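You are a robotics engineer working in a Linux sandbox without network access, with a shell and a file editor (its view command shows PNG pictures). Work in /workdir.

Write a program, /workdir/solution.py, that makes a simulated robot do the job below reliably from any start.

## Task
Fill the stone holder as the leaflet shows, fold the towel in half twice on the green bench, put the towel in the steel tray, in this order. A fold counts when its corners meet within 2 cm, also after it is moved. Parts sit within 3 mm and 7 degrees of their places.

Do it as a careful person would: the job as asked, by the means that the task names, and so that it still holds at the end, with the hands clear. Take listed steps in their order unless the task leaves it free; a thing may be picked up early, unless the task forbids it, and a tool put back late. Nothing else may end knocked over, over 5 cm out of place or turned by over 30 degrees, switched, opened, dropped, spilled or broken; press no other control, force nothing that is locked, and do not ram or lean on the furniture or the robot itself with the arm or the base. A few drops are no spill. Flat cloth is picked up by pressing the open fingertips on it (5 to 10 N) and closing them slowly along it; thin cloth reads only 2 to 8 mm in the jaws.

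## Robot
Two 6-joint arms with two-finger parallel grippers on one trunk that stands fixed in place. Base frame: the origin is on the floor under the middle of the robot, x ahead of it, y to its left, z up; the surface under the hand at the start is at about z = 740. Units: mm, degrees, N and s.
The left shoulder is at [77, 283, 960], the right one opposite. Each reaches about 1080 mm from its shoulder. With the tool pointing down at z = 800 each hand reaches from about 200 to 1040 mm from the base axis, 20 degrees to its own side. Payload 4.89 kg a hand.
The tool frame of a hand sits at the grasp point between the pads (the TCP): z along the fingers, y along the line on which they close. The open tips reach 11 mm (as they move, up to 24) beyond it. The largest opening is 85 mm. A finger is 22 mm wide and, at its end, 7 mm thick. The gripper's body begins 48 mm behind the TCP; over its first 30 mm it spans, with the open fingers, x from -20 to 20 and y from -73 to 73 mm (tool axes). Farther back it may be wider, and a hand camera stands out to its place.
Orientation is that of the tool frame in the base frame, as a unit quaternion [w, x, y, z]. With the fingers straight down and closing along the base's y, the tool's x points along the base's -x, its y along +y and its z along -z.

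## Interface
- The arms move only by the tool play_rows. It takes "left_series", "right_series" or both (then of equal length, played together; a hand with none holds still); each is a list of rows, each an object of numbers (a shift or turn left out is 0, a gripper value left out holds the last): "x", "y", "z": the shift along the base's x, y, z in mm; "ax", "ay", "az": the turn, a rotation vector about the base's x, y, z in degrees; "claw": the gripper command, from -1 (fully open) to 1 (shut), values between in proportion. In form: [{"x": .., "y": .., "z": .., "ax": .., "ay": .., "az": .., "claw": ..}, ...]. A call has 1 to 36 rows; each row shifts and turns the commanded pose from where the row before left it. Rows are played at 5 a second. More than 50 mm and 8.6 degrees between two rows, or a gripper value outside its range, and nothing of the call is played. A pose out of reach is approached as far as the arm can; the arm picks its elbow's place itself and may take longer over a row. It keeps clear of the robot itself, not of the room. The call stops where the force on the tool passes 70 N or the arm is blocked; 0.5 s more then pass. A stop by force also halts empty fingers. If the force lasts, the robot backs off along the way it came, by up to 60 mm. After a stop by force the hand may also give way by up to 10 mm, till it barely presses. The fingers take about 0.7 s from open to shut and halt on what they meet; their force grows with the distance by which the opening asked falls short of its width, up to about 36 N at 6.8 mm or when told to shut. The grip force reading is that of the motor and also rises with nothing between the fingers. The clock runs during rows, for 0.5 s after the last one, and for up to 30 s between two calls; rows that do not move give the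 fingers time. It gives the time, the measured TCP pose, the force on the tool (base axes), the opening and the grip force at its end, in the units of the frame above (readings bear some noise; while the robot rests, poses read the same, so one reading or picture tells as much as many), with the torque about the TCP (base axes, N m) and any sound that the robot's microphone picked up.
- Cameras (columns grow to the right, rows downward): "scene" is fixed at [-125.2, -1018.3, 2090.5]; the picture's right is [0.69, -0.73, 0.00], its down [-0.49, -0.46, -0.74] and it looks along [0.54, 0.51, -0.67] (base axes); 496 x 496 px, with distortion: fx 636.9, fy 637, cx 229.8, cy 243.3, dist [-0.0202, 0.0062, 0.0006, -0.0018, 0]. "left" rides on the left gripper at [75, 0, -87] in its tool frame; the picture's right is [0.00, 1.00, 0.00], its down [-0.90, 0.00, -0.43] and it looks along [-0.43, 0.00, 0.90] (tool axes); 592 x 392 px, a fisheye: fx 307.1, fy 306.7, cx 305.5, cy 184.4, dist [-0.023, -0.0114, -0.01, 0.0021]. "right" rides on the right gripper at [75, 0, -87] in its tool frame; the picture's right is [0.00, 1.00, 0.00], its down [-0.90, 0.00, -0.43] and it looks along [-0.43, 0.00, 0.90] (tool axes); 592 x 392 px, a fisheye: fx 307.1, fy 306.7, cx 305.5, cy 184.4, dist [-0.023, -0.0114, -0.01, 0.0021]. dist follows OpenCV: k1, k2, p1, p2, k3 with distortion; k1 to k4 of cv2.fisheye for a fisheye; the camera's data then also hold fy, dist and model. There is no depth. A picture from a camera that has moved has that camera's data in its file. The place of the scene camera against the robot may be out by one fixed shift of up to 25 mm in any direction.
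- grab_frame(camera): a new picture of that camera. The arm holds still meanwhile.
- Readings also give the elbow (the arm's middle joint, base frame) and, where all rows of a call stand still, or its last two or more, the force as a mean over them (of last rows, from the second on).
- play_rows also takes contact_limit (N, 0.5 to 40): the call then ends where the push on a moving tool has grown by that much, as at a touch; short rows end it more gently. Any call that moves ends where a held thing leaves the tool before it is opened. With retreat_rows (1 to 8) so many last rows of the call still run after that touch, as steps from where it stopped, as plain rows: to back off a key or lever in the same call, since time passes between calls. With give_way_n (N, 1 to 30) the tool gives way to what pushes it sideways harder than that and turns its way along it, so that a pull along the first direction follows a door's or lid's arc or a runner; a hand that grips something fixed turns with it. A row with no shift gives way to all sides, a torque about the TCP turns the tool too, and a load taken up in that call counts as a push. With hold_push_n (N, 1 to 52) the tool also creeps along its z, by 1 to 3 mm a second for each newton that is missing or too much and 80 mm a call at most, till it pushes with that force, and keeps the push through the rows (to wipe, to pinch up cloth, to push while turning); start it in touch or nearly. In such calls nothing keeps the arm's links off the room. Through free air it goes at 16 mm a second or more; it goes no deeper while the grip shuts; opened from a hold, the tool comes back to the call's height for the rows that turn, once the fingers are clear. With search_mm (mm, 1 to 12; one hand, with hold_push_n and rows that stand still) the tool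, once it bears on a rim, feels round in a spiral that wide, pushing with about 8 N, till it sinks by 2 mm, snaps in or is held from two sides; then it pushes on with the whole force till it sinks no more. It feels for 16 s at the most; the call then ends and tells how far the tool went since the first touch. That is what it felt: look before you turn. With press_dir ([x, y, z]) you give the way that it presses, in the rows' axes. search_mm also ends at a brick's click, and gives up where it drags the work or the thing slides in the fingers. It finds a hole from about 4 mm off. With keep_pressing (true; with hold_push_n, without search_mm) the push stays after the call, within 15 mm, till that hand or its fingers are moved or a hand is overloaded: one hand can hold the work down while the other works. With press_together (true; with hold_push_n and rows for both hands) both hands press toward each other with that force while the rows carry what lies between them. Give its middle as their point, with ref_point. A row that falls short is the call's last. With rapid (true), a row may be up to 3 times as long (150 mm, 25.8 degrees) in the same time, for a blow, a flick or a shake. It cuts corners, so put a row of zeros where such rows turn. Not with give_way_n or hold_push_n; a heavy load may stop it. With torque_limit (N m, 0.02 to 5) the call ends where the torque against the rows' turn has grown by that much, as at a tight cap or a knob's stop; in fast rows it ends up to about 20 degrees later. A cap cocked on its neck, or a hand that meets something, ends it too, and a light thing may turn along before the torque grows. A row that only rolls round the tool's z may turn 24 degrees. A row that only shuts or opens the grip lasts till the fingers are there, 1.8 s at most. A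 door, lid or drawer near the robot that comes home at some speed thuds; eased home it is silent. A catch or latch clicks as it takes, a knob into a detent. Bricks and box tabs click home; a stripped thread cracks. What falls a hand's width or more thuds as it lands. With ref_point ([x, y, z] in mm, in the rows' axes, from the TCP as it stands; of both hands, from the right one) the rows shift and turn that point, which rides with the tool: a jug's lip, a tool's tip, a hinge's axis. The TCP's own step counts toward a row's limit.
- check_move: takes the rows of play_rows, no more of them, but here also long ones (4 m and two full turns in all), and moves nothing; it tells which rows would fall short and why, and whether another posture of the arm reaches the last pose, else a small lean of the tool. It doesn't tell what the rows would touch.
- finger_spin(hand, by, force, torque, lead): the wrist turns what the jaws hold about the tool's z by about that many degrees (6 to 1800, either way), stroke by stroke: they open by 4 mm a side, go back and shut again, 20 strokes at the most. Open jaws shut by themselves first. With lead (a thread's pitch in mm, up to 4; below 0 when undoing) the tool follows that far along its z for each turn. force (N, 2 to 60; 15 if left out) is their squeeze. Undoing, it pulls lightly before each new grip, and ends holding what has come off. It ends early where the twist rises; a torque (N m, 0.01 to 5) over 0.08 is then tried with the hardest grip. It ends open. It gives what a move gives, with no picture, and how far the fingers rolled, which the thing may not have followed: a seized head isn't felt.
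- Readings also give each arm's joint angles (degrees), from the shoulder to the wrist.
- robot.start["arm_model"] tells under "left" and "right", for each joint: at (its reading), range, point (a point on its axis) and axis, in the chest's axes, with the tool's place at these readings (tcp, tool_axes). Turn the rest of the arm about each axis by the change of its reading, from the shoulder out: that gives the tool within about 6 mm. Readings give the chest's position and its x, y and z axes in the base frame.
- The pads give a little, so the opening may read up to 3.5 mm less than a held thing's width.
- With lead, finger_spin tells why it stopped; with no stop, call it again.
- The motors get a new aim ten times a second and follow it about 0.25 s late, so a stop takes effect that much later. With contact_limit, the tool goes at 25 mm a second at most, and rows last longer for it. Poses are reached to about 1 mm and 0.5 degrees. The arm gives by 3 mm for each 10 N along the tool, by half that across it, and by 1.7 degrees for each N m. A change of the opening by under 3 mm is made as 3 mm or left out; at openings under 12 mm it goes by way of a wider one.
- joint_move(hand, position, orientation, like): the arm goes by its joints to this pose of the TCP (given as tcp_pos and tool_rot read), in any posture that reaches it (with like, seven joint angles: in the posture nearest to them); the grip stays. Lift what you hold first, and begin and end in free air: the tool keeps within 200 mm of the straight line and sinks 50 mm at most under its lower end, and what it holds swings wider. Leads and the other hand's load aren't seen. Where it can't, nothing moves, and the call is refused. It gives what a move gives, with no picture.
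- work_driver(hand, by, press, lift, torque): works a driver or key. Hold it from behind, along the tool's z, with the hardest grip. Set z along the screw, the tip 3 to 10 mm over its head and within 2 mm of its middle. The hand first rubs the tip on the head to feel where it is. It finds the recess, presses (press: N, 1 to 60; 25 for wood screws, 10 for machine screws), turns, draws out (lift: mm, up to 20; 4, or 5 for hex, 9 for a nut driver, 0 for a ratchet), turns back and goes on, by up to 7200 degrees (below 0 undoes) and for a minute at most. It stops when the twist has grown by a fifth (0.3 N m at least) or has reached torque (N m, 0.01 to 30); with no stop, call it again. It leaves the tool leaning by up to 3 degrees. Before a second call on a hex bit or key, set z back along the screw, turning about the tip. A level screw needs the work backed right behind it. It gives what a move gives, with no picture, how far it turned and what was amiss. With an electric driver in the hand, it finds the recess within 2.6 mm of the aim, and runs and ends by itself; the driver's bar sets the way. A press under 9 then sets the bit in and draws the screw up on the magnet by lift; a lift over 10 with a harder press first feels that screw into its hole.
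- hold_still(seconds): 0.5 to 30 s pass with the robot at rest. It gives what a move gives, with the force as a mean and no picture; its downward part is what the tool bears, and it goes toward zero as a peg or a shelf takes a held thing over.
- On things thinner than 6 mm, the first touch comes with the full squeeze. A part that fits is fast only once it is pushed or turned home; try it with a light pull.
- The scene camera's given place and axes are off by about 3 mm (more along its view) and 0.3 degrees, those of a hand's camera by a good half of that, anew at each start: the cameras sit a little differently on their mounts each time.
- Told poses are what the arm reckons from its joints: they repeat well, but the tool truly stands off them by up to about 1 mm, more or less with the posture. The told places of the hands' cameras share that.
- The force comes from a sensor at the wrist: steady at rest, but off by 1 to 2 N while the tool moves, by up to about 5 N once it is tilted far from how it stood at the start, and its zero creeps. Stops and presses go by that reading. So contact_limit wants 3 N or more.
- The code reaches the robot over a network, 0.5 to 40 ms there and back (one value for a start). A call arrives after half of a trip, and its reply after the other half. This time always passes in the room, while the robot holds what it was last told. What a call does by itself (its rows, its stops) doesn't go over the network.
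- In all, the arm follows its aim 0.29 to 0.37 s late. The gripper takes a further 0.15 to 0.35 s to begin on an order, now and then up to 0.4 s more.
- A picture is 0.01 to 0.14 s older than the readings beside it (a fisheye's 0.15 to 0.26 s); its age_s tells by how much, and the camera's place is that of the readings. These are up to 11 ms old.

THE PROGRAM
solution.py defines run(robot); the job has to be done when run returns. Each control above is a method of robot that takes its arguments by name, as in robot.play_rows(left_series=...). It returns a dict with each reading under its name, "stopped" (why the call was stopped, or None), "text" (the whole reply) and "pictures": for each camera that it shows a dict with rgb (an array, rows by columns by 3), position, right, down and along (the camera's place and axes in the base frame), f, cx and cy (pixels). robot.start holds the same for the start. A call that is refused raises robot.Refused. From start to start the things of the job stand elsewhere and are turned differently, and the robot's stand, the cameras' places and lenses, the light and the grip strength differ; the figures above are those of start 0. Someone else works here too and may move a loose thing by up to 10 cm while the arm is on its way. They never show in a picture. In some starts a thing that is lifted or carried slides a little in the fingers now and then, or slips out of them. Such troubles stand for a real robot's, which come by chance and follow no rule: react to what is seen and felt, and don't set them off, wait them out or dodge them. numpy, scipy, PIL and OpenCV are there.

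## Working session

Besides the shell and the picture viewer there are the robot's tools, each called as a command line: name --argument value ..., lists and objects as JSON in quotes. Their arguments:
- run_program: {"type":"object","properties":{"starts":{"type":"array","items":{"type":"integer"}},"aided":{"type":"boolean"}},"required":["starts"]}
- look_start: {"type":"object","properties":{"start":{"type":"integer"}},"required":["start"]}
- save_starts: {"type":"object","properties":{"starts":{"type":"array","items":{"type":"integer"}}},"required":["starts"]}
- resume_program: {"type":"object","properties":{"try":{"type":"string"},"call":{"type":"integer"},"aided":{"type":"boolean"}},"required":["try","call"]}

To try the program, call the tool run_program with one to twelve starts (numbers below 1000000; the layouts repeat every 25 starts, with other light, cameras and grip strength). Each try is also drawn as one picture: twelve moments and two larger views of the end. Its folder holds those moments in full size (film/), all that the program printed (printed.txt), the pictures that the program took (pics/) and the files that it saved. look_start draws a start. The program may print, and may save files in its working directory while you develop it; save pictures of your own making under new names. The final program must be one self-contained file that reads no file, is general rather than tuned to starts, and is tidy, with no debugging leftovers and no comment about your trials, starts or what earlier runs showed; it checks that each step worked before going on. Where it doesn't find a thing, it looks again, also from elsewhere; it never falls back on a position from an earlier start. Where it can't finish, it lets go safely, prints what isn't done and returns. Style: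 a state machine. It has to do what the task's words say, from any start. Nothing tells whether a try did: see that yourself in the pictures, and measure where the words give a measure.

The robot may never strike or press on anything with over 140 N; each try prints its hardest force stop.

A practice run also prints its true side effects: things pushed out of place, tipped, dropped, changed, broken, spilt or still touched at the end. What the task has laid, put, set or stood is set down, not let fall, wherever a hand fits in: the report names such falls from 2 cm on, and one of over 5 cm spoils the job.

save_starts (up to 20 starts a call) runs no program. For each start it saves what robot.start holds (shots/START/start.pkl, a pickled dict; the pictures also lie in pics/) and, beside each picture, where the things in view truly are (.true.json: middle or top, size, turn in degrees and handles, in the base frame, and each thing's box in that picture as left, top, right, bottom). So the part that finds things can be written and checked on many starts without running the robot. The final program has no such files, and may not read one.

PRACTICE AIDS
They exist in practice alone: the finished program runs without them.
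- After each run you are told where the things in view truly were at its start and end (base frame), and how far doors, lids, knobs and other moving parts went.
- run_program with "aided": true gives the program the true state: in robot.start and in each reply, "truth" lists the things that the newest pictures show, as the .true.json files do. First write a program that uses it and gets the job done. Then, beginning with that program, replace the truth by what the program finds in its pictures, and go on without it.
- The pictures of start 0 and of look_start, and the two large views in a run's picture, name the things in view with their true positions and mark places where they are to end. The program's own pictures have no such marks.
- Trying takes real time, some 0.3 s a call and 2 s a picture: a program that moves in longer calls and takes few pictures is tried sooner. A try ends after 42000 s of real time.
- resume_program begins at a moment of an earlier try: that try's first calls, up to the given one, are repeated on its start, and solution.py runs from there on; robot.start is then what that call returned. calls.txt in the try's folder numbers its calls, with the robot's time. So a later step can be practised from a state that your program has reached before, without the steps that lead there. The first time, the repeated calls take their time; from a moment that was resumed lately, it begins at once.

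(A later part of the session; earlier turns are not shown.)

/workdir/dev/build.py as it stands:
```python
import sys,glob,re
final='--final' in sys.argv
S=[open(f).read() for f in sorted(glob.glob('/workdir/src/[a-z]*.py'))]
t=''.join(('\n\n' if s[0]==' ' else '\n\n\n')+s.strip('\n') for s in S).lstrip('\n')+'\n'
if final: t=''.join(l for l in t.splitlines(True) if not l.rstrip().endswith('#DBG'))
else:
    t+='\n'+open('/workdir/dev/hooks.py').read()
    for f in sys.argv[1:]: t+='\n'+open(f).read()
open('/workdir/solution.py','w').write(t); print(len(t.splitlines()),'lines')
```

resume_program --try "051_start452" --call 629

```text
start 452: the program ran to its end; ended at 894 s after 64 calls; force stops 0; side effects: none; picture: runs/059_start452/film.png
truly, at the start (base frame, mm): coarse water stone middle [680.0, -268.0, 765.0], turned -68.0 degrees; medium water stone middle [714.0, -161.0, 765.0], turned -82.0 degrees; fine water stone middle [757.0, -530.0, 765.0], turned 80.0 degrees; leather strop middle [710.0, -374.0, 763.0], turned 80.0 degrees; long slip stone middle [744.0, -470.0, 762.0], turned 88.0 degrees; short slip stone middle [659.0, -465.0, 762.0], turned 55.0 degrees; rubbing stone middle [697.0, 347.0, 767.0], turned 175.0 degrees; polishing bar middle [688.0, 529.0, 770.0], turned 87.0 degrees; honing oil flask middle [641.0, 316.0, 790.0], turned -51.0 degrees; towel middle [805.0, 30.0, 742.0], its own corners [[628.0, 186.0, 741.0], [628.0, -126.0, 741.0], [983.0, -125.0, 741.0], [983.0, 186.0, 742.0]], 96% lying open; green bench top [935.0, 30.0, 740.0], turned -90.0 degrees; cloth tray top [869.0, 341.0, 744.0], turned -81.0 degrees; steel tray middle [869.0, 341.0, 751.0], turned -81.0 degrees
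truly, at the end (base frame, mm): coarse water stone middle [895.0, -202.0, 773.0], turned -90.0 degrees; medium water stone middle [896.0, -250.0, 773.0], turned -89.0 degrees; fine water stone middle [896.0, -294.0, 773.0], turned 90.0 degrees; leather strop middle [896.0, -336.0, 771.0], turned 91.0 degrees; long slip stone middle [933.0, -375.0, 770.0], turned 90.0 degrees; short slip stone middle [846.0, -376.0, 770.0], turned 91.0 degrees; rubbing stone middle [838.0, -420.0, 775.0], turned -90.0 degrees; polishing bar middle [894.0, -419.0, 778.0], turned 90.0 degrees; honing oil flask middle [952.0, -420.0, 798.0], turned -75.0 degrees; towel middle [708.0, 18.0, 744.0], its own corners [[778.0, 109.0, 745.0], [786.0, 99.0, 742.0], [787.0, 100.0, 743.0], [779.0, 110.0, 743.0]], 27% lying open; green bench top [935.0, 30.0, 740.0], turned -90.0 degrees; cloth tray top [869.0, 341.0, 744.0], turned -81.0 degrees
```

```bash
cd /workdir; grep -E "^SURVEY" runs/059_start452/log.txt | cut -c8-140 | grep -v "every row" ; grep -c "every row" runs/059_start452/log.txt; awk '/STATE grip_end/{f=1} /STATE see/{exit} f' runs/059_start452/log.txt | grep -E "^(play|SETB)" | cut -c1-150 | tail -9
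```

```text
16
play right:[[499.5 -77.8 849] 49.1 [0.9 -0.1 0.5]] 4    848.7
play right:[[507.1 -77.4 756.3] 49.1 [1.2 0.6 1.3]] left:[[507.2 71.5 757.3] 50 [0.9 -1.3 -7]] 3    851.2
play right:[[557.3 -77.6 759.3] 49.1 [1.2 0.6 0.1]] left:[[557.4 72 760] 50 [0.7 -1.5 -6.9]] 4    852.6
play left:[[557.3 72 760.1] 2.7 [0.8 -1.4 -7.1]] right:[[557.2 -77.6 759.4] 2.4 [1 1 -0.2]] 7    860.9
play right:[[465 -79 790.9] 2.4 [0.8 0.8 -0.2]] left:[[464.4 71 791.6] 2.7 [1.1 -1.4 -5.7]] 6    862.8
play right:[[697.6 -75.8 851.5] 2 [-0.2 0 -1.1]] left:[[690.5 74.9 853.1] 2.4 [-0.5 -0.9 -0.7]] 16    866.6
play right:[[775.3 -58.8 778.2] 2 [0 0 -0.3]] left:[[766.1 92.7 778.5] 2.7 [0.2 -2 0]] 6    869.6
play left:[[766.1 92.7 778.4] 20.7 [0.4 -1.3 0]] right:[[775.3 -58.9 778] 20.1 [-0.6 -0.3 -0.8]] 4    871.7
play right:[[747 -59.8 882.2] 20.1 [0.5 0 -0.6]] left:[[737.3 92.2 883.4] 20.4 [0.9 -1.3 -2.6]] 8    873.9
```

```bash
cd /workdir && export OMP_NUM_THREADS=1; python3 dev/build.py && python3 dev/mock.py 6 2>&1 | tail -1; cp -r src tmp/src_060
```

```text
2026 lines
mock ok t=133
```

run_program --starts '[462,463,464,465,466,467,468,469,470,472,473,474]'

```text
start 462: the program ran to its end; ended at 951 s after 752 calls; force stops 0; side effects: none; picture: runs/060_start462/film.png
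truly, at the start (base frame, mm): coarse water stone middle [683.0, -138.0, 765.0], turned -97.0 degrees; medium water stone middle [698.0, -210.0, 765.0], turned -74.0 degrees; fine water stone middle [805.0, -450.0, 765.0], turned 14.0 degrees; leather strop middle [699.0, -318.0, 763.0], turned -82.0 degrees; long slip stone middle [699.0, -384.0, 762.0], turned 87.0 degrees; short slip stone middle [659.0, -449.0, 762.0], turned -171.0 degrees; rubbing stone middle [679.0, 268.0, 767.0], turned -115.0 degrees; polishing bar middle [692.0, 348.0, 770.0], turned 45.0 degrees; honing oil flask middle [653.0, 443.0, 790.0], turned 125.0 degrees; towel middle [805.0, 80.0, 742.0], its own corners [[628.0, 236.0, 741.0], [628.0, -76.0, 741.0], [983.0, -75.0, 741.0], [983.0, 236.0, 742.0]], 96% lying open; green bench top [935.0, 80.0, 740.0], turned -90.0 degrees; cloth tray top [881.0, 446.0, 744.0], turned -77.0 degrees
truly, at the end (base frame, mm): coarse water stone middle [895.0, -152.0, 773.0], turned -90.0 degrees; medium water stone middle [896.0, -199.0, 773.0], turned -90.0 degrees; fine water stone middle [896.0, -243.0, 773.0], turned 90.0 degrees; leather strop middle [896.0, -285.0, 771.0], turned -90.0 degrees; long slip stone middle [933.0, -326.0, 770.0], turned 90.0 degrees; short slip stone middle [846.0, -325.0, 770.0], turned -90.0 degrees; rubbing stone middle [836.0, -369.0, 775.0], turned -90.0 degrees; polishing bar middle [893.0, -369.0, 778.0], turned 90.0 degrees; honing oil flask middle [950.0, -369.0, 798.0], turned 123.0 degrees; towel middle [877.0, 457.0, 748.0], its own corners [[809.0, 367.0, 750.0], [802.0, 370.0, 745.0], [800.0, 370.0, 747.0], [805.0, 366.0, 748.0]], 26% lying open; green bench top [935.0, 80.0, 740.0], turned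 -90.0 degrees; cloth tray top [881.0, 446.0, 744.0], turned -77.0 degrees; wax tin middle [780.0, -800.0, 752.0], turned -90.0 degrees
carry: the coarse water stone slipped or met something
Done: the holder is full, and the folded towel lies in the tray.

start 463: the program ran to its end; ended at 864 s after 651 calls; force stops 0; side effects: none; picture: runs/060_start463/film.png
truly, at the start (base frame, mm): coarse water stone middle [699.0, -311.0, 765.0], turned -92.0 degrees; medium water stone middle [717.0, -401.0, 765.0], turned 86.0 degrees; fine water stone middle [754.0, -531.0, 765.0], turned -169.0 degrees; leather strop middle [700.0, -438.0, 763.0], turned -90.0 degrees; long slip stone middle [661.0, -244.0, 762.0], turned -91.0 degrees; short slip stone middle [805.0, -553.0, 762.0], turned -5.0 degrees; rubbing stone middle [675.0, 232.0, 767.0], turned 94.0 degrees; polishing bar middle [757.0, 185.0, 770.0], turned -51.0 degrees; honing oil flask middle [644.0, 493.0, 790.0], turned 13.0 degrees; towel middle [785.0, 11.0, 742.0], its own corners [[616.0, 175.0, 741.0], [601.0, -136.0, 741.0], [955.0, -152.0, 741.0], [970.0, 158.0, 742.0]], 97% lying open; green bench top [935.0, -20.0, 740.0], turned -90.0 degrees; cloth tray top [927.0, 337.0, 744.0], turned -84.0 degrees; steel tray middle [927.0, 337.0, 751.0], turned -84.0 degrees
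truly, at the end (base frame, mm): coarse water stone middle [896.0, -251.0, 773.0], turned -90.0 degrees; medium water stone middle [895.0, -300.0, 773.0], turned 90.0 degrees; fine water stone middle [896.0, -343.0, 773.0], turned -90.0 degrees; leather strop middle [895.0, -386.0, 771.0], turned -90.0 degrees; long slip stone middle [932.0, -426.0, 770.0], turned -90.0 degrees; short slip stone middle [844.0, -427.0, 770.0], turned -90.0 degrees; rubbing stone middle [836.0, -471.0, 775.0], turned 90.0 degrees; polishing bar middle [892.0, -469.0, 778.0], turned -90.0 degrees; honing oil flask middle [952.0, -471.0, 798.0], turned 17.0 degrees; towel middle [925.0, 347.0, 748.0], its own corners [[845.0, 268.0, 750.0], [842.0, 267.0, 745.0], [840.0, 267.0, 747.0], [840.0, 269.0, 748.0]], 26% lying open; green bench top [935.0, -20.0, 740.0], turned -90.0 degrees; cloth tray top [927.0, 337.0, 744.0], turned -84.0 degrees
Done: the holder is full, and the folded towel lies in the tray.

start 464: the program ran to its end; ended at 943 s after 704 calls; force stops 0; side effects: none; picture: runs/060_start464/film.png
truly, at the start (base frame, mm): coarse water stone middle [714.0, -133.0, 765.0], turned -86.0 degrees; medium water stone middle [712.0, -60.0, 765.0], turned 75.0 degrees; fine water stone middle [705.0, -188.0, 765.0], turned -90.0 degrees; leather strop middle [622.0, -294.0, 763.0], turned -9.0 degrees; long slip stone middle [699.0, -297.0, 762.0], turned 22.0 degrees; short slip stone middle [794.0, -407.0, 762.0], turned 72.0 degrees; rubbing stone middle [732.0, 573.0, 767.0], turned -40.0 degrees; polishing bar middle [649.0, 482.0, 770.0], turned 169.0 degrees; honing oil flask middle [645.0, 368.0, 790.0], turned 145.0 degrees;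 towel middle [805.0, 130.0, 742.0], its own corners [[628.0, 286.0, 741.0], [628.0, -26.0, 741.0], [983.0, -25.0, 741.0], [983.0, 286.0, 742.0]], 96% lying open; green bench top [935.0, 130.0, 740.0], turned -90.0 degrees; cloth tray top [914.0, 455.0, 744.0], turned -98.0 degrees
truly, at the end (base frame, mm): coarse water stone middle [895.0, -103.0, 773.0], turned -90.0 degrees; medium water stone middle [896.0, -150.0, 773.0], turned 90.0 degrees; fine water stone middle [895.0, -194.0, 773.0], turned -90.0 degrees; leather strop middle [896.0, -236.0, 771.0], turned -90.0 degrees; long slip stone middle [932.0, -276.0, 770.0], turned 91.0 degrees; short slip stone middle [845.0, -277.0, 770.0], turned 90.0 degrees; rubbing stone middle [836.0, -321.0, 775.0], turned 90.0 degrees; polishing bar middle [894.0, -321.0, 778.0], turned -90.0 degrees; honing oil flask middle [952.0, -321.0, 798.0], turned 144.0 degrees; towel middle [912.0, 460.0, 748.0], its own corners [[824.0, 396.0, 751.0], [813.0, 395.0, 745.0], [811.0, 396.0, 747.0], [819.0, 396.0, 748.0]], 26% lying open; green bench top [935.0, 130.0, 740.0], turned -90.0 degrees; cloth tray top [914.0, 455.0, 744.0], turned -98.0 degrees; wax tin middle [780.0, -750.0, 752.0], turned -90.0 degrees
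Done: the holder is full, and the folded towel lies in the tray.

start 465: the program ran to its end; ended at 1052 s after 769 calls; force stops 0; side effects: none; picture: runs/060_start465/film.png
truly, at the start (base frame, mm): coarse water stone middle [728.0, -222.0, 765.0], turned -67.0 degrees; medium water stone middle [703.0, -390.0, 765.0], turned -83.0 degrees; fine water stone middle [696.0, -510.0, 765.0], turned 15.0 degrees; leather strop middle [605.0, -388.0, 763.0], turned -1.0 degrees; long slip stone middle [614.0, -521.0, 762.0], turned 44.0 degrees; short slip stone middle [828.0, -518.0, 762.0], turned -115.0 degrees; rubbing stone middle [726.0, 271.0, 767.0], turned -134.0 degrees; polishing bar middle [626.0, 219.0, 770.0], turned -104.0 degrees; honing oil flask middle [712.0, 398.0, 790.0], turned -66.0 degrees; towel middle [787.0, 2.0, 742.0], its own corners [[627.0, 175.0, 741.0], [596.0, -135.0, 741.0], [949.0, -169.0, 741.0], [980.0, 139.0, 742.0]], 96% lying open; green bench top [935.0, -20.0, 740.0], turned -90.0 degrees; cloth tray top [925.0, 354.0, 744.0], turned -110.0 degrees
truly, at the end (base frame, mm): 
carry: the short slip stone slipped or met something
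Done: the holder is full, and the folded towel lies in the tray.

start 466: the program ran to its end; ended at 917 s after 710 calls; force stops 0; side effects: none; picture: runs/060_start466/film.png
truly, at the start (base frame, mm): coarse water stone middle [759.0, -146.0, 765.0], turned 92.0 degrees; medium water stone middle [727.0, -222.0, 765.0], turned -67.0 degrees; fine water stone middle [718.0, -300.0, 765.0], turned -88.0 degrees; leather strop middle [735.0, -437.0, 763.0], turned -118.0 degrees; long slip stone middle [727.0, -529.0, 762.0], turned 83.0 degrees; short slip stone middle [861.0, -508.0, 762.0], turned -167.0 degrees; rubbing stone middle [697.0, 264.0, 767.0], turned 115.0 degrees; polishing bar middle [683.0, 368.0, 770.0], turned -63.0 degrees; honing oil flask middle [712.0, 443.0, 790.0], turned -139.0 degrees; towel middle [830.0, 59.0, 742.0], its own corners [[652.0, 214.0, 741.0], [654.0, -97.0, 741.0], [1009.0, -95.0, 741.0], [1007.0, 216.0, 742.0]], 96% lying open; green bench top [985.0, 30.0, 740.0], turned -90.0 degrees; cloth tray top [907.0, 396.0, 744.0], turned -84.0 degrees; steel tray middle [907.0, 396.0, 751.0], turned -84.0 degrees
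truly, at the end (base frame, mm): coarse water stone middle [945.0, -203.0, 773.0], turned 90.0 degrees; medium water stone middle [946.0, -251.0, 773.0], turned -90.0 degrees; fine water stone middle [946.0, -294.0, 773.0], turned -90.0 degrees; leather strop middle [945.0, -336.0, 771.0], turned -90.0 degrees; long slip stone middle [983.0, -377.0, 770.0], turned 90.0 degrees; short slip stone middle [895.0, -377.0, 770.0], turned -90.0 degrees; rubbing stone middle [886.0, -421.0, 775.0], turned 90.0 degrees; polishing bar middle [944.0, -420.0, 778.0], turned -90.0 degrees; honing oil flask middle [1002.0, -421.0, 798.0], turned -134.0 degrees; towel middle [899.0, 401.0, 748.0], its own corners [[821.0, 320.0, 750.0], [820.0, 319.0, 745.0], [816.0, 319.0, 747.0], [816.0, 320.0, 748.0]], 25% lying open; green bench top [985.0, 30.0, 740.0], turned -90.0 degrees; cloth tray top [907.0, 396.0, 744.0], turned -84.0 degrees
Done: the holder is full, and the folded towel lies in the tray.

start 467: the program ran to its end; ended at 924 s after 683 calls; force stops 0; side effects: none; picture: runs/060_start467/film.png
truly, at the start (base frame, mm): coarse water stone middle [790.0, -184.0, 765.0], turned -62.0 degrees; medium water stone middle [774.0, -434.0, 765.0], turned -61.0 degrees; fine water stone middle [675.0, -358.0, 765.0], turned -173.0 degrees; leather strop middle [734.0, -506.0, 763.0], turned 94.0 degrees; long slip stone middle [776.0, -336.0, 762.0], turned -39.0 degrees; short slip stone middle [687.0, -167.0, 762.0], turned 7.0 degrees; rubbing stone middle [682.0, 419.0, 767.0], turned -158.0 degrees; polishing bar middle [797.0, 554.0, 770.0], turned 42.0 degrees; honing oil flask middle [737.0, 256.0, 790.0], turned -2.0 degrees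; towel middle [855.0, 30.0, 742.0], its own corners [[678.0, 186.0, 741.0], [678.0, -126.0, 741.0], [1033.0, -125.0, 741.0], [1033.0, 186.0, 742.0]], 96% lying open; green bench top [985.0, 30.0, 740.0], turned -90.0 degrees; cloth tray top [919.0, 339.0, 744.0], turned -100.0 degrees; steel tray middle [919.0, 339.0, 751.0], turned -100.0 degrees
truly, at the end (base frame, mm): coarse water stone middle [945.0, -201.0, 773.0], turned -90.0 degrees; medium water stone middle [946.0, -250.0, 773.0], turned -90.0 degrees; fine water stone middle [945.0, -294.0, 773.0], turned -90.0 degrees; leather strop middle [946.0, -336.0, 771.0], turned 90.0 degrees; long slip stone middle [983.0, -376.0, 770.0], turned -90.0 degrees; short slip stone middle [896.0, -376.0, 770.0], turned 91.0 degrees; rubbing stone middle [888.0, -421.0, 775.0], turned -90.0 degrees; polishing bar middle [942.0, -419.0, 778.0], turned -89.0 degrees; honing oil flask middle [1000.0, -419.0, 798.0], turned -10.0 degrees; towel middle [926.0, 343.0, 748.0], its own corners [[836.0, 284.0, 750.0], [833.0, 274.0, 745.0], [831.0, 275.0, 747.0], [830.0, 275.0, 748.0]], 26% lying open; green bench top [985.0, 30.0, 740.0], turned -90.0 degrees; cloth tray top [919.0, 339.0, 744.0], turned -100.0 degrees
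Done: the holder is full, and the folded towel lies in the tray.

start 468: the program ran to its end; ended at 979 s after 743 calls; force stops 0; side effects: none; picture: runs/060_start468/film.png
truly, at the start (base frame, mm): coarse water stone middle [700.0, -275.0, 765.0], turned -90.0 degrees; medium water stone middle [712.0, -322.0, 765.0], turned -87.0 degrees; fine water stone middle [708.0, -383.0, 765.0], turned -88.0 degrees; leather strop middle [738.0, -557.0, 763.0], turned -65.0 degrees; long slip stone middle [712.0, -446.0, 762.0], turned 140.0 degrees; short slip stone middle [757.0, -193.0, 762.0], turned -60.0 degrees; rubbing stone middle [628.0, 192.0, 767.0], turned 163.0 degrees; polishing bar middle [688.0, 299.0, 770.0], turned -164.0 degrees; honing oil flask middle [643.0, 459.0, 790.0], turned -137.0 degrees; towel middle [792.0, 6.0, 742.0], its own corners [[610.0, 156.0, 741.0], [621.0, -156.0, 741.0], [975.0, -143.0, 741.0], [965.0, 168.0, 742.0]], 97% lying open; green bench top [935.0, -20.0, 740.0], turned -90.0 degrees; cloth tray top [926.0, 314.0, 744.0], turned -113.0 degrees
truly, at the end (base frame, mm): coarse water stone middle [895.0, -252.0, 773.0], turned -90.0 degrees; medium water stone middle [896.0, -299.0, 773.0], turned -90.0 degrees; fine water stone middle [896.0, -344.0, 773.0], turned -90.0 degrees; leather strop middle [895.0, -386.0, 771.0], turned -90.0 degrees; long slip stone middle [932.0, -426.0, 770.0], turned 90.0 degrees; short slip stone middle [845.0, -425.0, 770.0], turned -90.0 degrees; rubbing stone middle [836.0, -471.0, 775.0], turned 90.0 degrees; polishing bar middle [894.0, -470.0, 778.0], turned 90.0 degrees; honing oil flask middle [950.0, -469.0, 798.0], turned -130.0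 degrees; towel middle [929.0, 324.0, 748.0], its own corners [[821.0, 283.0, 750.0], [823.0, 286.0, 745.0], [821.0, 287.0, 747.0], [817.0, 285.0, 748.0]], 26% lying open; green bench top [935.0, -20.0, 740.0], turned -90.0 degrees; cloth tray top [926.0, 314.0, 744.0], turned -113.0 degrees
Done: the holder is full, and the folded towel lies in the tray.

start 469: the program ran to its end; ended at 653 s after 513 calls; force stops 0; side effects: none; picture: runs/060_start469/film.png
truly, at the start (base frame, mm): coarse water stone middle [693.0, -316.0, 765.0], turned -64.0 degrees; medium water stone middle [695.0, -214.0, 765.0], turned 75.0 degrees; fine water stone middle [671.0, -457.0, 765.0], turned 83.0 degrees; leather strop middle [753.0, -557.0, 763.0], turned 79.0 degrees; long slip stone middle [778.0, -441.0, 762.0], turned 166.0 degrees; short slip stone middle [663.0, -394.0, 762.0], turned -89.0 degrees; rubbing stone middle [733.0, 378.0, 767.0], turned -62.0 degrees; polishing bar middle [698.0, 191.0, 770.0], turned -166.0 degrees; honing oil flask middle [634.0, 433.0, 790.0], turned 171.0 degrees; towel middle [805.0, -20.0, 742.0], its own corners [[628.0, 136.0, 741.0], [628.0, -176.0, 741.0], [983.0, -175.0, 741.0], [983.0, 136.0, 742.0]], 96% lying open; green bench top [935.0, -20.0, 740.0], turned -90.0 degrees; cloth tray top [929.0, 306.0, 744.0], turned -63.0 degrees; steel tray middle [929.0, 306.0, 751.0], turned -63.0 degrees
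truly, at the end (base frame, mm): coarse water stone middle [895.0, -253.0, 773.0], turned -90.0 degrees; medium water stone middle [896.0, -299.0, 773.0], turned 90.0 degrees; fine water stone middle [896.0, -344.0, 773.0], turned 90.0 degrees; leather strop middle [896.0, -386.0, 771.0], turned 90.0 degrees; long slip stone middle [932.0, -425.0, 770.0], turned 90.0 degrees; short slip stone middle [844.0, -426.0, 770.0], turned -90.0 degrees; rubbing stone middle [836.0, -470.0, 775.0], turned -90.0 degrees; polishing bar middle [858.0, -538.0, 770.0], turned 90.0 degrees; honing oil flask middle [634.0, 433.0, 790.0], turned 171.0 degrees; towel middle [805.0, -20.0, 742.0], its own corners [[628.0, 136.0, 741.0], [628.0, -176.0, 741.0], [983.0, -175.0, 741.0], [983.0, 136.0, 742.0]], 96% lying open; green bench top [935.0, -20.0, 740.0], turned -90.0 degrees; cloth tray top [929.0, 306.0, 744.0], turned -63.0 degrees
carry: the polishing bar slipped or met something
carry: the polishing bar slipped or met something
carry: the polishing bar slipped or met something
carry: the polishing bar slipped or met something
carry: the polishing bar slipped or met something
carry: the polishing bar slipped or met something
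Not done: the polishing bar into the holder, the honing oil flask into the holder, the towel's first fold, the towel's second fold, the towel into the tray

start 470: the program ran to its end; ended at 970 s after 714 calls; force stops 0; side effects: none; picture: runs/060_start470/film.png
truly, at the start (base frame, mm): coarse water stone middle [691.0, -235.0, 765.0], turned -88.0 degrees; medium water stone middle [673.0, -317.0, 765.0], turned -88.0 degrees; fine water stone middle [789.0, -334.0, 765.0], turned 179.0 degrees; leather strop middle [720.0, -467.0, 763.0], turned -152.0 degrees; long slip stone middle [742.0, -170.0, 762.0], turned 105.0 degrees; short slip stone middle [624.0, -447.0, 762.0], turned 56.0 degrees; rubbing stone middle [733.0, 283.0, 767.0], turned 19.0 degrees; polishing bar middle [664.0, 234.0, 770.0], turned -94.0 degrees; honing oil flask middle [653.0, 499.0, 790.0], turned -92.0 degrees; towel middle [796.0, 53.0, 742.0], its own corners [[615.0, 205.0, 741.0], [623.0, -107.0, 741.0], [978.0, -98.0, 741.0], [970.0, 213.0, 742.0]], 96% lying open; green bench top [935.0, 30.0, 740.0], turned -90.0 degrees; cloth tray top [896.0, 380.0, 744.0], turned -89.0 degrees; steel tray middle [896.0, 380.0, 751.0], turned -89.0 degrees
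truly, at the end (base frame, mm): coarse water stone middle [895.0, -202.0, 773.0], turned -90.0 degrees; medium water stone middle [895.0, -250.0, 773.0], turned -90.0 degrees; fine water stone middle [896.0, -293.0, 773.0], turned 90.0 degrees; leather strop middle [895.0, -336.0, 771.0], turned -90.0 degrees; long slip stone middle [933.0, -376.0, 770.0], turned 90.0 degrees; short slip stone middle [844.0, -376.0, 770.0], turned 90.0 degrees; rubbing stone middle [838.0, -420.0, 775.0], turned 90.0 degrees; polishing bar middle [893.0, -420.0, 778.0], turned -90.0 degrees; honing oil flask middle [951.0, -420.0, 798.0], turned -76.0 degrees; towel middle [886.0, 386.0, 748.0], its own corners [[795.0, 318.0, 750.0], [793.0, 320.0, 745.0], [790.0, 320.0, 747.0], [791.0, 319.0, 748.0]], 26% lying open; green bench top [935.0, 30.0, 740.0], turned -90.0 degrees; cloth tray top [896.0, 380.0, 744.0], turned -89.0 degrees
carry: the honing oil flask slipped or met something
Done: the holder is full, and the folded towel lies in the tray.

start 472: the program ran to its end; ended at 1045 s after 802 calls; force stops 0; side effects: none; picture: runs/060_start472/film.png
truly, at the start (base frame, mm): coarse water stone middle [731.0, -271.0, 765.0], turned 77.0 degrees; medium water stone middle [692.0, -343.0, 765.0], turned -88.0 degrees; fine water stone middle [700.0, -387.0, 765.0], turned -90.0 degrees; leather strop middle [690.0, -559.0, 763.0], turned 102.0 degrees; long slip stone middle [694.0, -437.0, 762.0], turned -59.0 degrees; short slip stone middle [647.0, -486.0, 762.0], turned -90.0 degrees; rubbing stone middle [663.0, 213.0, 767.0], turned -56.0 degrees; polishing bar middle [634.0, 296.0, 770.0], turned 37.0 degrees; honing oil flask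 middle [590.0, 476.0, 790.0], turned -98.0 degrees; towel middle [805.0, -20.0, 742.0], its own corners [[628.0, 136.0, 741.0], [628.0, -176.0, 741.0], [983.0, -174.0, 741.0], [983.0, 136.0, 742.0]], 96% lying open; green bench top [935.0, -20.0, 740.0], turned -90.0 degrees; cloth tray top [843.0, 287.0, 744.0], turned -95.0 degrees; steel tray middle [843.0, 287.0, 751.0], turned -95.0 degrees
truly, at the end (base frame, mm): coarse water stone middle [895.0, -252.0, 773.0], turned 90.0 degrees; medium water stone middle [895.0, -301.0, 773.0], turned -90.0 degrees; fine water stone middle [896.0, -344.0, 773.0], turned -90.0 degrees; leather strop middle [896.0, -386.0, 771.0], turned 90.0 degrees; long slip stone middle [933.0, -426.0, 770.0], turned -90.0 degrees; short slip stone middle [846.0, -426.0, 770.0], turned -90.0 degrees; rubbing stone middle [838.0, -470.0, 775.0], turned -90.0 degrees; polishing bar middle [894.0, -470.0, 778.0], turned -90.0 degrees; honing oil flask middle [952.0, -469.0, 798.0], turned -103.0 degrees; towel middle [844.0, 286.0, 748.0], its own corners [[759.0, 212.0, 750.0], [754.0, 215.0, 745.0], [752.0, 216.0, 747.0], [754.0, 212.0, 748.0]], 25% lying open; green bench top [935.0, -20.0, 740.0], turned -90.0 degrees; cloth tray top [843.0, 287.0, 744.0], turned -95.0 degrees
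insert: the leather strop did not go into its pocket
insert: the leather strop did not go into its pocket
Done: the holder is full, and the folded towel lies in the tray.

start 473: the program ran to its end; ended at 947 s after 733 calls; force stops 0; side effects: none; picture: runs/060_start473/film.png
truly, at the start (base frame, mm): coarse water stone middle [730.0, -57.0, 765.0], turned -92.0 degrees; medium water stone middle [704.0, -177.0, 765.0], turned -94.0 degrees; fine water stone middle [914.0, -366.0, 765.0], turned -111.0 degrees; leather strop middle [678.0, -229.0, 763.0], turned -85.0 degrees; long slip stone middle [675.0, -336.0, 762.0], turned 61.0 degrees; short slip stone middle [668.0, -276.0, 762.0], turned -82.0 degrees; rubbing stone middle [727.0, 369.0, 767.0], turned -4.0 degrees; polishing bar middle [677.0, 472.0, 770.0], turned 82.0 degrees; honing oil flask middle [624.0, 581.0, 790.0], turned -128.0 degrees; towel middle [818.0, 203.0, 742.0], its own corners [[641.0, 358.0, 741.0], [643.0, 46.0, 741.0], [998.0, 50.0, 741.0], [995.0, 360.0, 742.0]], 95% lying open; green bench top [935.0, 180.0, 740.0], turned -90.0 degrees; cloth tray top [886.0, 551.0, 744.0], turned -102.0 degrees; steel tray middle [886.0, 551.0, 751.0], turned -102.0 degrees
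truly, at the end (base frame, mm): coarse water stone middle [895.0, -51.0, 773.0], turned -90.0 degrees; medium water stone middle [896.0, -100.0, 773.0], turned -91.0 degrees; fine water stone middle [896.0, -144.0, 773.0], turned -91.0 degrees; leather strop middle [895.0, -186.0, 771.0], turned -91.0 degrees; long slip stone middle [933.0, -227.0, 770.0], turned 90.0 degrees; short slip stone middle [845.0, -227.0, 770.0], turned -91.0 degrees; rubbing stone middle [836.0, -270.0, 775.0], turned 90.0 degrees; polishing bar middle [892.0, -271.0, 778.0], turned 89.0 degrees; honing oil flask middle [950.0, -270.0, 798.0], turned -123.0 degrees; towel middle [890.0, 559.0, 748.0], its own corners [[792.0, 510.0, 751.0], [791.0, 500.0, 745.0], [788.0, 501.0, 746.0], [787.0, 508.0, 748.0]], 26% lying open; green bench top [935.0, 180.0, 740.0], turned -90.0 degrees; cloth tray top [886.0, 551.0, 744.0], turned -102.0 degrees; wax tin middle [780.0, -700.0, 752.0], turned -90.0 degrees; steel tray middle [886.0, 551.0, 751.0], turned -102.0 degrees
Done: the holder is full, and the folded towel lies in the tray.

start 474: the program ran to its end; ended at 912 s after 673 calls; force stops 0; side effects: none; picture: runs/060_start474/film.png
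truly, at the start (base frame, mm): coarse water stone middle [745.0, -226.0, 765.0], turned -83.0 degrees; medium water stone middle [741.0, -305.0, 765.0], turned -93.0 degrees; fine water stone middle [723.0, -533.0, 765.0], turned 99.0 degrees; leather strop middle [771.0, -436.0, 763.0], turned -52.0 degrees; long slip stone middle [696.0, -355.0, 762.0], turned -91.0 degrees; short slip stone middle [745.0, -162.0, 762.0], turned -23.0 degrees; rubbing stone middle [675.0, 264.0, 767.0], turned -63.0 degrees; polishing bar middle [733.0, 218.0, 770.0], turned -28.0 degrees; honing oil flask middle [673.0, 369.0, 790.0], turned -144.0 degrees; towel middle [855.0, 30.0, 742.0], its own corners [[678.0, 186.0, 741.0], [678.0, -126.0, 741.0], [1033.0, -125.0, 741.0], [1033.0, 186.0, 742.0]], 96% lying open; green bench top [985.0, 30.0, 740.0], turned -90.0 degrees; cloth tray top [933.0, 391.0, 744.0], turned -59.0 degrees
truly, at the end (base frame, mm): coarse water stone middle [945.0, -202.0, 773.0], turned -90.0 degrees; medium water stone middle [946.0, -250.0, 773.0], turned -90.0 degrees; fine water stone middle [946.0, -294.0, 773.0], turned 90.0 degrees; honing oil flask middle [1001.0, -421.0, 798.0], turned -142.0 degrees; towel middle [922.0, 395.0, 748.0], its own corners [[887.0, 290.0, 751.0], [881.0, 287.0, 745.0], [879.0, 286.0, 747.0], [882.0, 287.0, 748.0]], 26% lying open; green bench top [985.0, 30.0, 740.0], turned -90.0 degrees; cloth tray top [933.0, 391.0, 744.0], turned -59.0 degrees
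Done: the holder is full, and the folded towel lies in the tray.
```

```bash
cd /workdir; awk '/STATE plan_grasp pink/{f=1} f' runs/060_start469/log.txt | grep -vE "^VIEW|^neigh|^seat" | sed 's/play right://; s/the force on the tool changed.*/TOUCH/' | cut -c1-150 | tail -n +1 | head -70
```

```text
STATE plan_grasp pink
plan [right 44 [0 0 1]] None
STATE approach pink
[[700 184.7 892.6] 44 [0.7 0.3 1.4]] 17    536.8
confirm 0.98 [0.05 1.96 -0.07] [-0.09 0.02 -0.17] last [-0.02 0.05 -0.08] None
STATE grip pink
[[699.8 186.8 792.1] 44 [0.6 0.4 1.2]] 3 contact_limit:6   543.2
confirm 0.87 [-0.15 0.01 0.09] [-0.09 -0.06 0.13] last [-0.14 0.21 -0.08] None
[[700 186.7 792.5] 28 [0.9 0.4 1.2]] 3    546.9
grip 28 [-0.02 0 -0.14]
STATE carry pink
[[757.7 -415.4 806.4] 28 [1.4 -0.2 -0.5]] 36 contact_limit:15   573.7
[[892.7 -471.7 834.2] 28 [0.4 -1.4 1.5]] 19 contact_limit:15   587.1
hold 0.62 14.06 None
slid 0.74 [1.87 -0.69 -15.13]
STATE put_aside pink
hold 0.78 0.24 None
STATE carry pink
[[757.7 -549.3 821.1] 28 [1.7 -0.8 -0.7]] 12 contact_limit:15   598.1
hold 0.81 0.66 None
STATE set_down pink
[[757.5 -548.6 806.9] 28 [1.7 -1.1 0.8]] 17 contact_limit:5 stopped in row 10 (right hand): TOUCH
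[[757.5 -548.6 806.9] 44 [1.4 -0.7 0.1]] 3    604.3
[[756.9 -549.3 906.4] 44 [1.7 -1 0]] 4    605.7
STATE next_part pink
STATE plan_grasp pink
plan [right 44 [0 0 1]] None
STATE approach pink
[[757 -548.1 892.7] 44 [1.4 -0.9 0.4]] 4    607.2
confirm 0.98 [1.3 -0.99 -0.11] [-0.02 -0.13 -0.58] last [0.07 -0 -0.09] None
STATE grip pink
[[758.2 -548.5 792.6] 44 [1.2 -0.7 0.7]] 3 contact_limit:6   613.5
confirm 0.93 [-0.26 -0.08 0.03] [0.14 0.15 0.36] last [-0.23 0.02 0.11] None
[[758.2 -548.6 792.7] 28 [1.3 -0.9 0.4]] 3    617.1
grip 28 [0.26 0 -0.01]
STATE carry pink
[[890.9 -506.6 836.3] 28.4 [1.1 -0.9 -0.7]] 14 contact_limit:15 stopped in row 13 (right hand): TOUCH
SETBACK the polishing bar slipped or met something
STATE recover pink
STATE put_aside pink
hold 0.22 33.8 None
slid 0.3 [-6.01 -1.59 -28.1]
STATE carry pink
[[862.4 -530.4 820.3] 28.4 [0.7 -1.1 1]] 11 contact_limit:15 stopped in row 6 (right hand): TOUCH
SETBACK the polishing bar slipped or met something
STATE recover pink
STATE put_aside pink
hold 0.16 33.44 None
slid 0.35 [-6.48 -0.89 -28.58]
STATE carry pink
[[862.9 -530.5 820.2] 28.4 [1.1 -1.2 1]] 8 contact_limit:15 stopped in row 2 (right hand): TOUCH
SETBACK the polishing bar slipped or met something
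STATE recover pink
STATE put_aside pink
hold 0.2 32.57 None
slid 0.29 [-6.78 -1.05 -26.58]
STATE carry pink
[[862.9 -530.5 820.2] 28.4 [1.4 -1.6 0.9]] 8 contact_limit:15 stopped in row 2 (right hand): TOUCH
SETBACK the polishing bar slipped or met something
STATE recover pink
STATE put_aside pink
hold 0.11 32.44 None
slid 0.34 [-8.48 -1.45 -24.39]
STATE carry pink
[[862.8 -530.5 820.2] 28.4 [1.3 -1.1 1.3]] 8 contact_limit:15 stopped in row 2 (right hand): TOUCH
SETBACK the polishing bar slipped or met something
STATE recover pink
STATE put_aside pink
hold 0.2 32.32 None
slid 0.33 [-8.44 -1.39 -24.43]
```

```bash
cd /workdir && awk '/STATE grip brown/{f=1} /STATE plan_grasp white/{exit} f' runs/060_start472/log.txt | grep -E "^(grip|hold|lead|insert|SETB|confirm)|contact_limit" | sed 's/play right://; s/the force on the tool changed.*/TOUCH/' | cut -c1-130; for r in runs/060_start*; do awk '/STATE grip_end/{f=1} f && /^play left.*right/{print; exit}' $r/log.txt | grep -oE "\] [0-9.]+ \[" | tr -d '][\n'; echo -n " |"; done
```

```text
[[686.1 -560.4 789.8] 31.2 [1.2 0.2 0.4]] 3 contact_limit:6   264
confirm 0.8 [-0.5 0.02 1.02] [-0.19 0.25 -0.23] last [-0.15 -0.01 0.7] None
grip 14.8 [-0.29 0 -0.39]
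[[890.7 -386.4 831.4] 14.8 [0.4 -0.3 -0.4]] 19 contact_limit:15   282.6
hold 0.75 0.8 None
[[889.1 -386.2 823.4] 14.8 [1.4 2.2 -0.5]] 9 contact_limit:3 stopped in row 7 (right hand): TOUCH
[[889.6 -388.4 824.8] 14.8 [1 1.1 0.1]] 8 contact_limit:3 stopped in row 6 (right hand): TOUCH
[[889.8 -384.9 819.6] 14.8 [0.9 1.5 -0.6]] 8 contact_limit:3   316.2
[[885.1 -385 819.6] 14.8 [1.9 0.6 -0.4]] 23 contact_limit:3 stopped in row 16 (right hand): TOUCH
lead 0.27 1 0.6
[[891.5 -385.4 812.5] 14.8 [0.5 1.2 0.2]] 6 contact_limit:8   321.8
[[891.8 -385.2 808.2] 14.8 [0.2 0.9 1.2]] 10 contact_limit:7 stopped in row 6 (right hand): TOUCH
insert 9.8 [-0.18 0.01 -0.02]
SETBACK the leather strop did not go into its pocket
hold 0.7 9.54 None
[[730 -343.5 833.4] 14.8 [1 1.6 -0.4]] 13 contact_limit:15   334.3
hold 0.98 -0.63 None
[[730.9 -343.5 800.9] 14.8 [1 1.6 0.8]] 27 contact_limit:5 stopped in row 19 (right hand): TOUCH
confirm 0.85 [-0.47 1.19 0.05] [0.06 -0.03 -0.12] last [0.01 0.03 0.06] None
[[728.6 -343.3 789.8] 31.2 [0.4 1.7 0.3]] 3 contact_limit:6   351.7
confirm 0.86 [-0.06 0.28 0.45] [0.15 -0.03 0.16] last [-0.11 0.12 0.53] None
grip 15.2 [-0.93 0 -0.18]
[[889.7 -386.7 831.2] 15.2 [-0.1 0.9 -0.3]] 15 contact_limit:15   366.3
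hold 0.7 0.17 None
[[889 -386.8 819.1] 14.8 [1 1.4 0]] 8 contact_limit:3   374.9
[[888.1 -387.1 818.4] 14.8 [0.3 2.6 0.3]] 23 contact_limit:3 stopped in row 4 (right hand): TOUCH
[[886.7 -386.6 819.4] 14.8 [1.3 2.2 -0.7]] 21 contact_limit:3 stopped in row 7 (right hand): TOUCH
lead 2.74 -1 0
[[891 -386.8 815.1] 14.8 [-0.1 2.5 0.3]] 6 contact_limit:8 stopped in row 6 (right hand): TOUCH
[[890.8 -386.3 814.4] 14.8 [0.2 2.5 -1.5]] 12 contact_limit:7 stopped in row 3 (right hand): TOUCH
insert 3.6 [-0.11 0.16 -0.12]
SETBACK the leather strop did not go into its pocket
hold 0.81 0.19 None
[[730.1 -345 823.5] 14.8 [0.7 1 0.2]] 12 contact_limit:15   391.5
hold 0.95 -0.19 None
[[730 -345.2 790.2] 14.8 [0.6 1.4 0.3]] 27 contact_limit:5 stopped in row 19 (right hand): TOUCH
confirm 0.7 [-0.11 -2.04 -0.03] [0 0.1 -0.15] last [-0.04 -0 -0.01] None
[[730.3 -346.2 790.1] 30.8 [0.8 1.5 0.7]] 3 contact_limit:6   408.8
confirm 0.79 [0.06 0.24 0.33] [0.12 -0.01 0.22] last [-0.02 0.07 0.2] None
grip 14.8 [0.01 0 -0.08]
[[891 -386.7 832] 14.8 [0.9 0.4 -0.8]] 15 contact_limit:15   423.6
hold 0.76 0.51 None
[[889.8 -385.7 819.1] 14.8 [0.8 1.9 -1.2]] 9 contact_limit:3   436.9
[[884.9 -385.3 819.3] 14.8 [1.7 1.1 -0.7]] 23 contact_limit:3 stopped in row 17 (right hand): TOUCH
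lead 0.31 1 0.6
[[891.3 -385.8 811.9] 14.8 [0.9 0.6 -0.9]] 6 contact_limit:8   442.7
[[891.9 -385.9 798.4] 14.8 [0.8 1.6 -0.1]] 10 contact_limit:7 stopped in row 10 (right hand): TOUCH
insert 19.9 [-0.25 0.06 -0.04]
 2.7  2.4  | 2.4  2.4  | 2.7  9.9  | 2.3  2.9  | 2.4  2.4  | 2.7  2.7  | 2.4  2.4  | | 2.8  2.5  | 2.3  2.3  | 2.4  2.4  | 2.8  2.3  |
```

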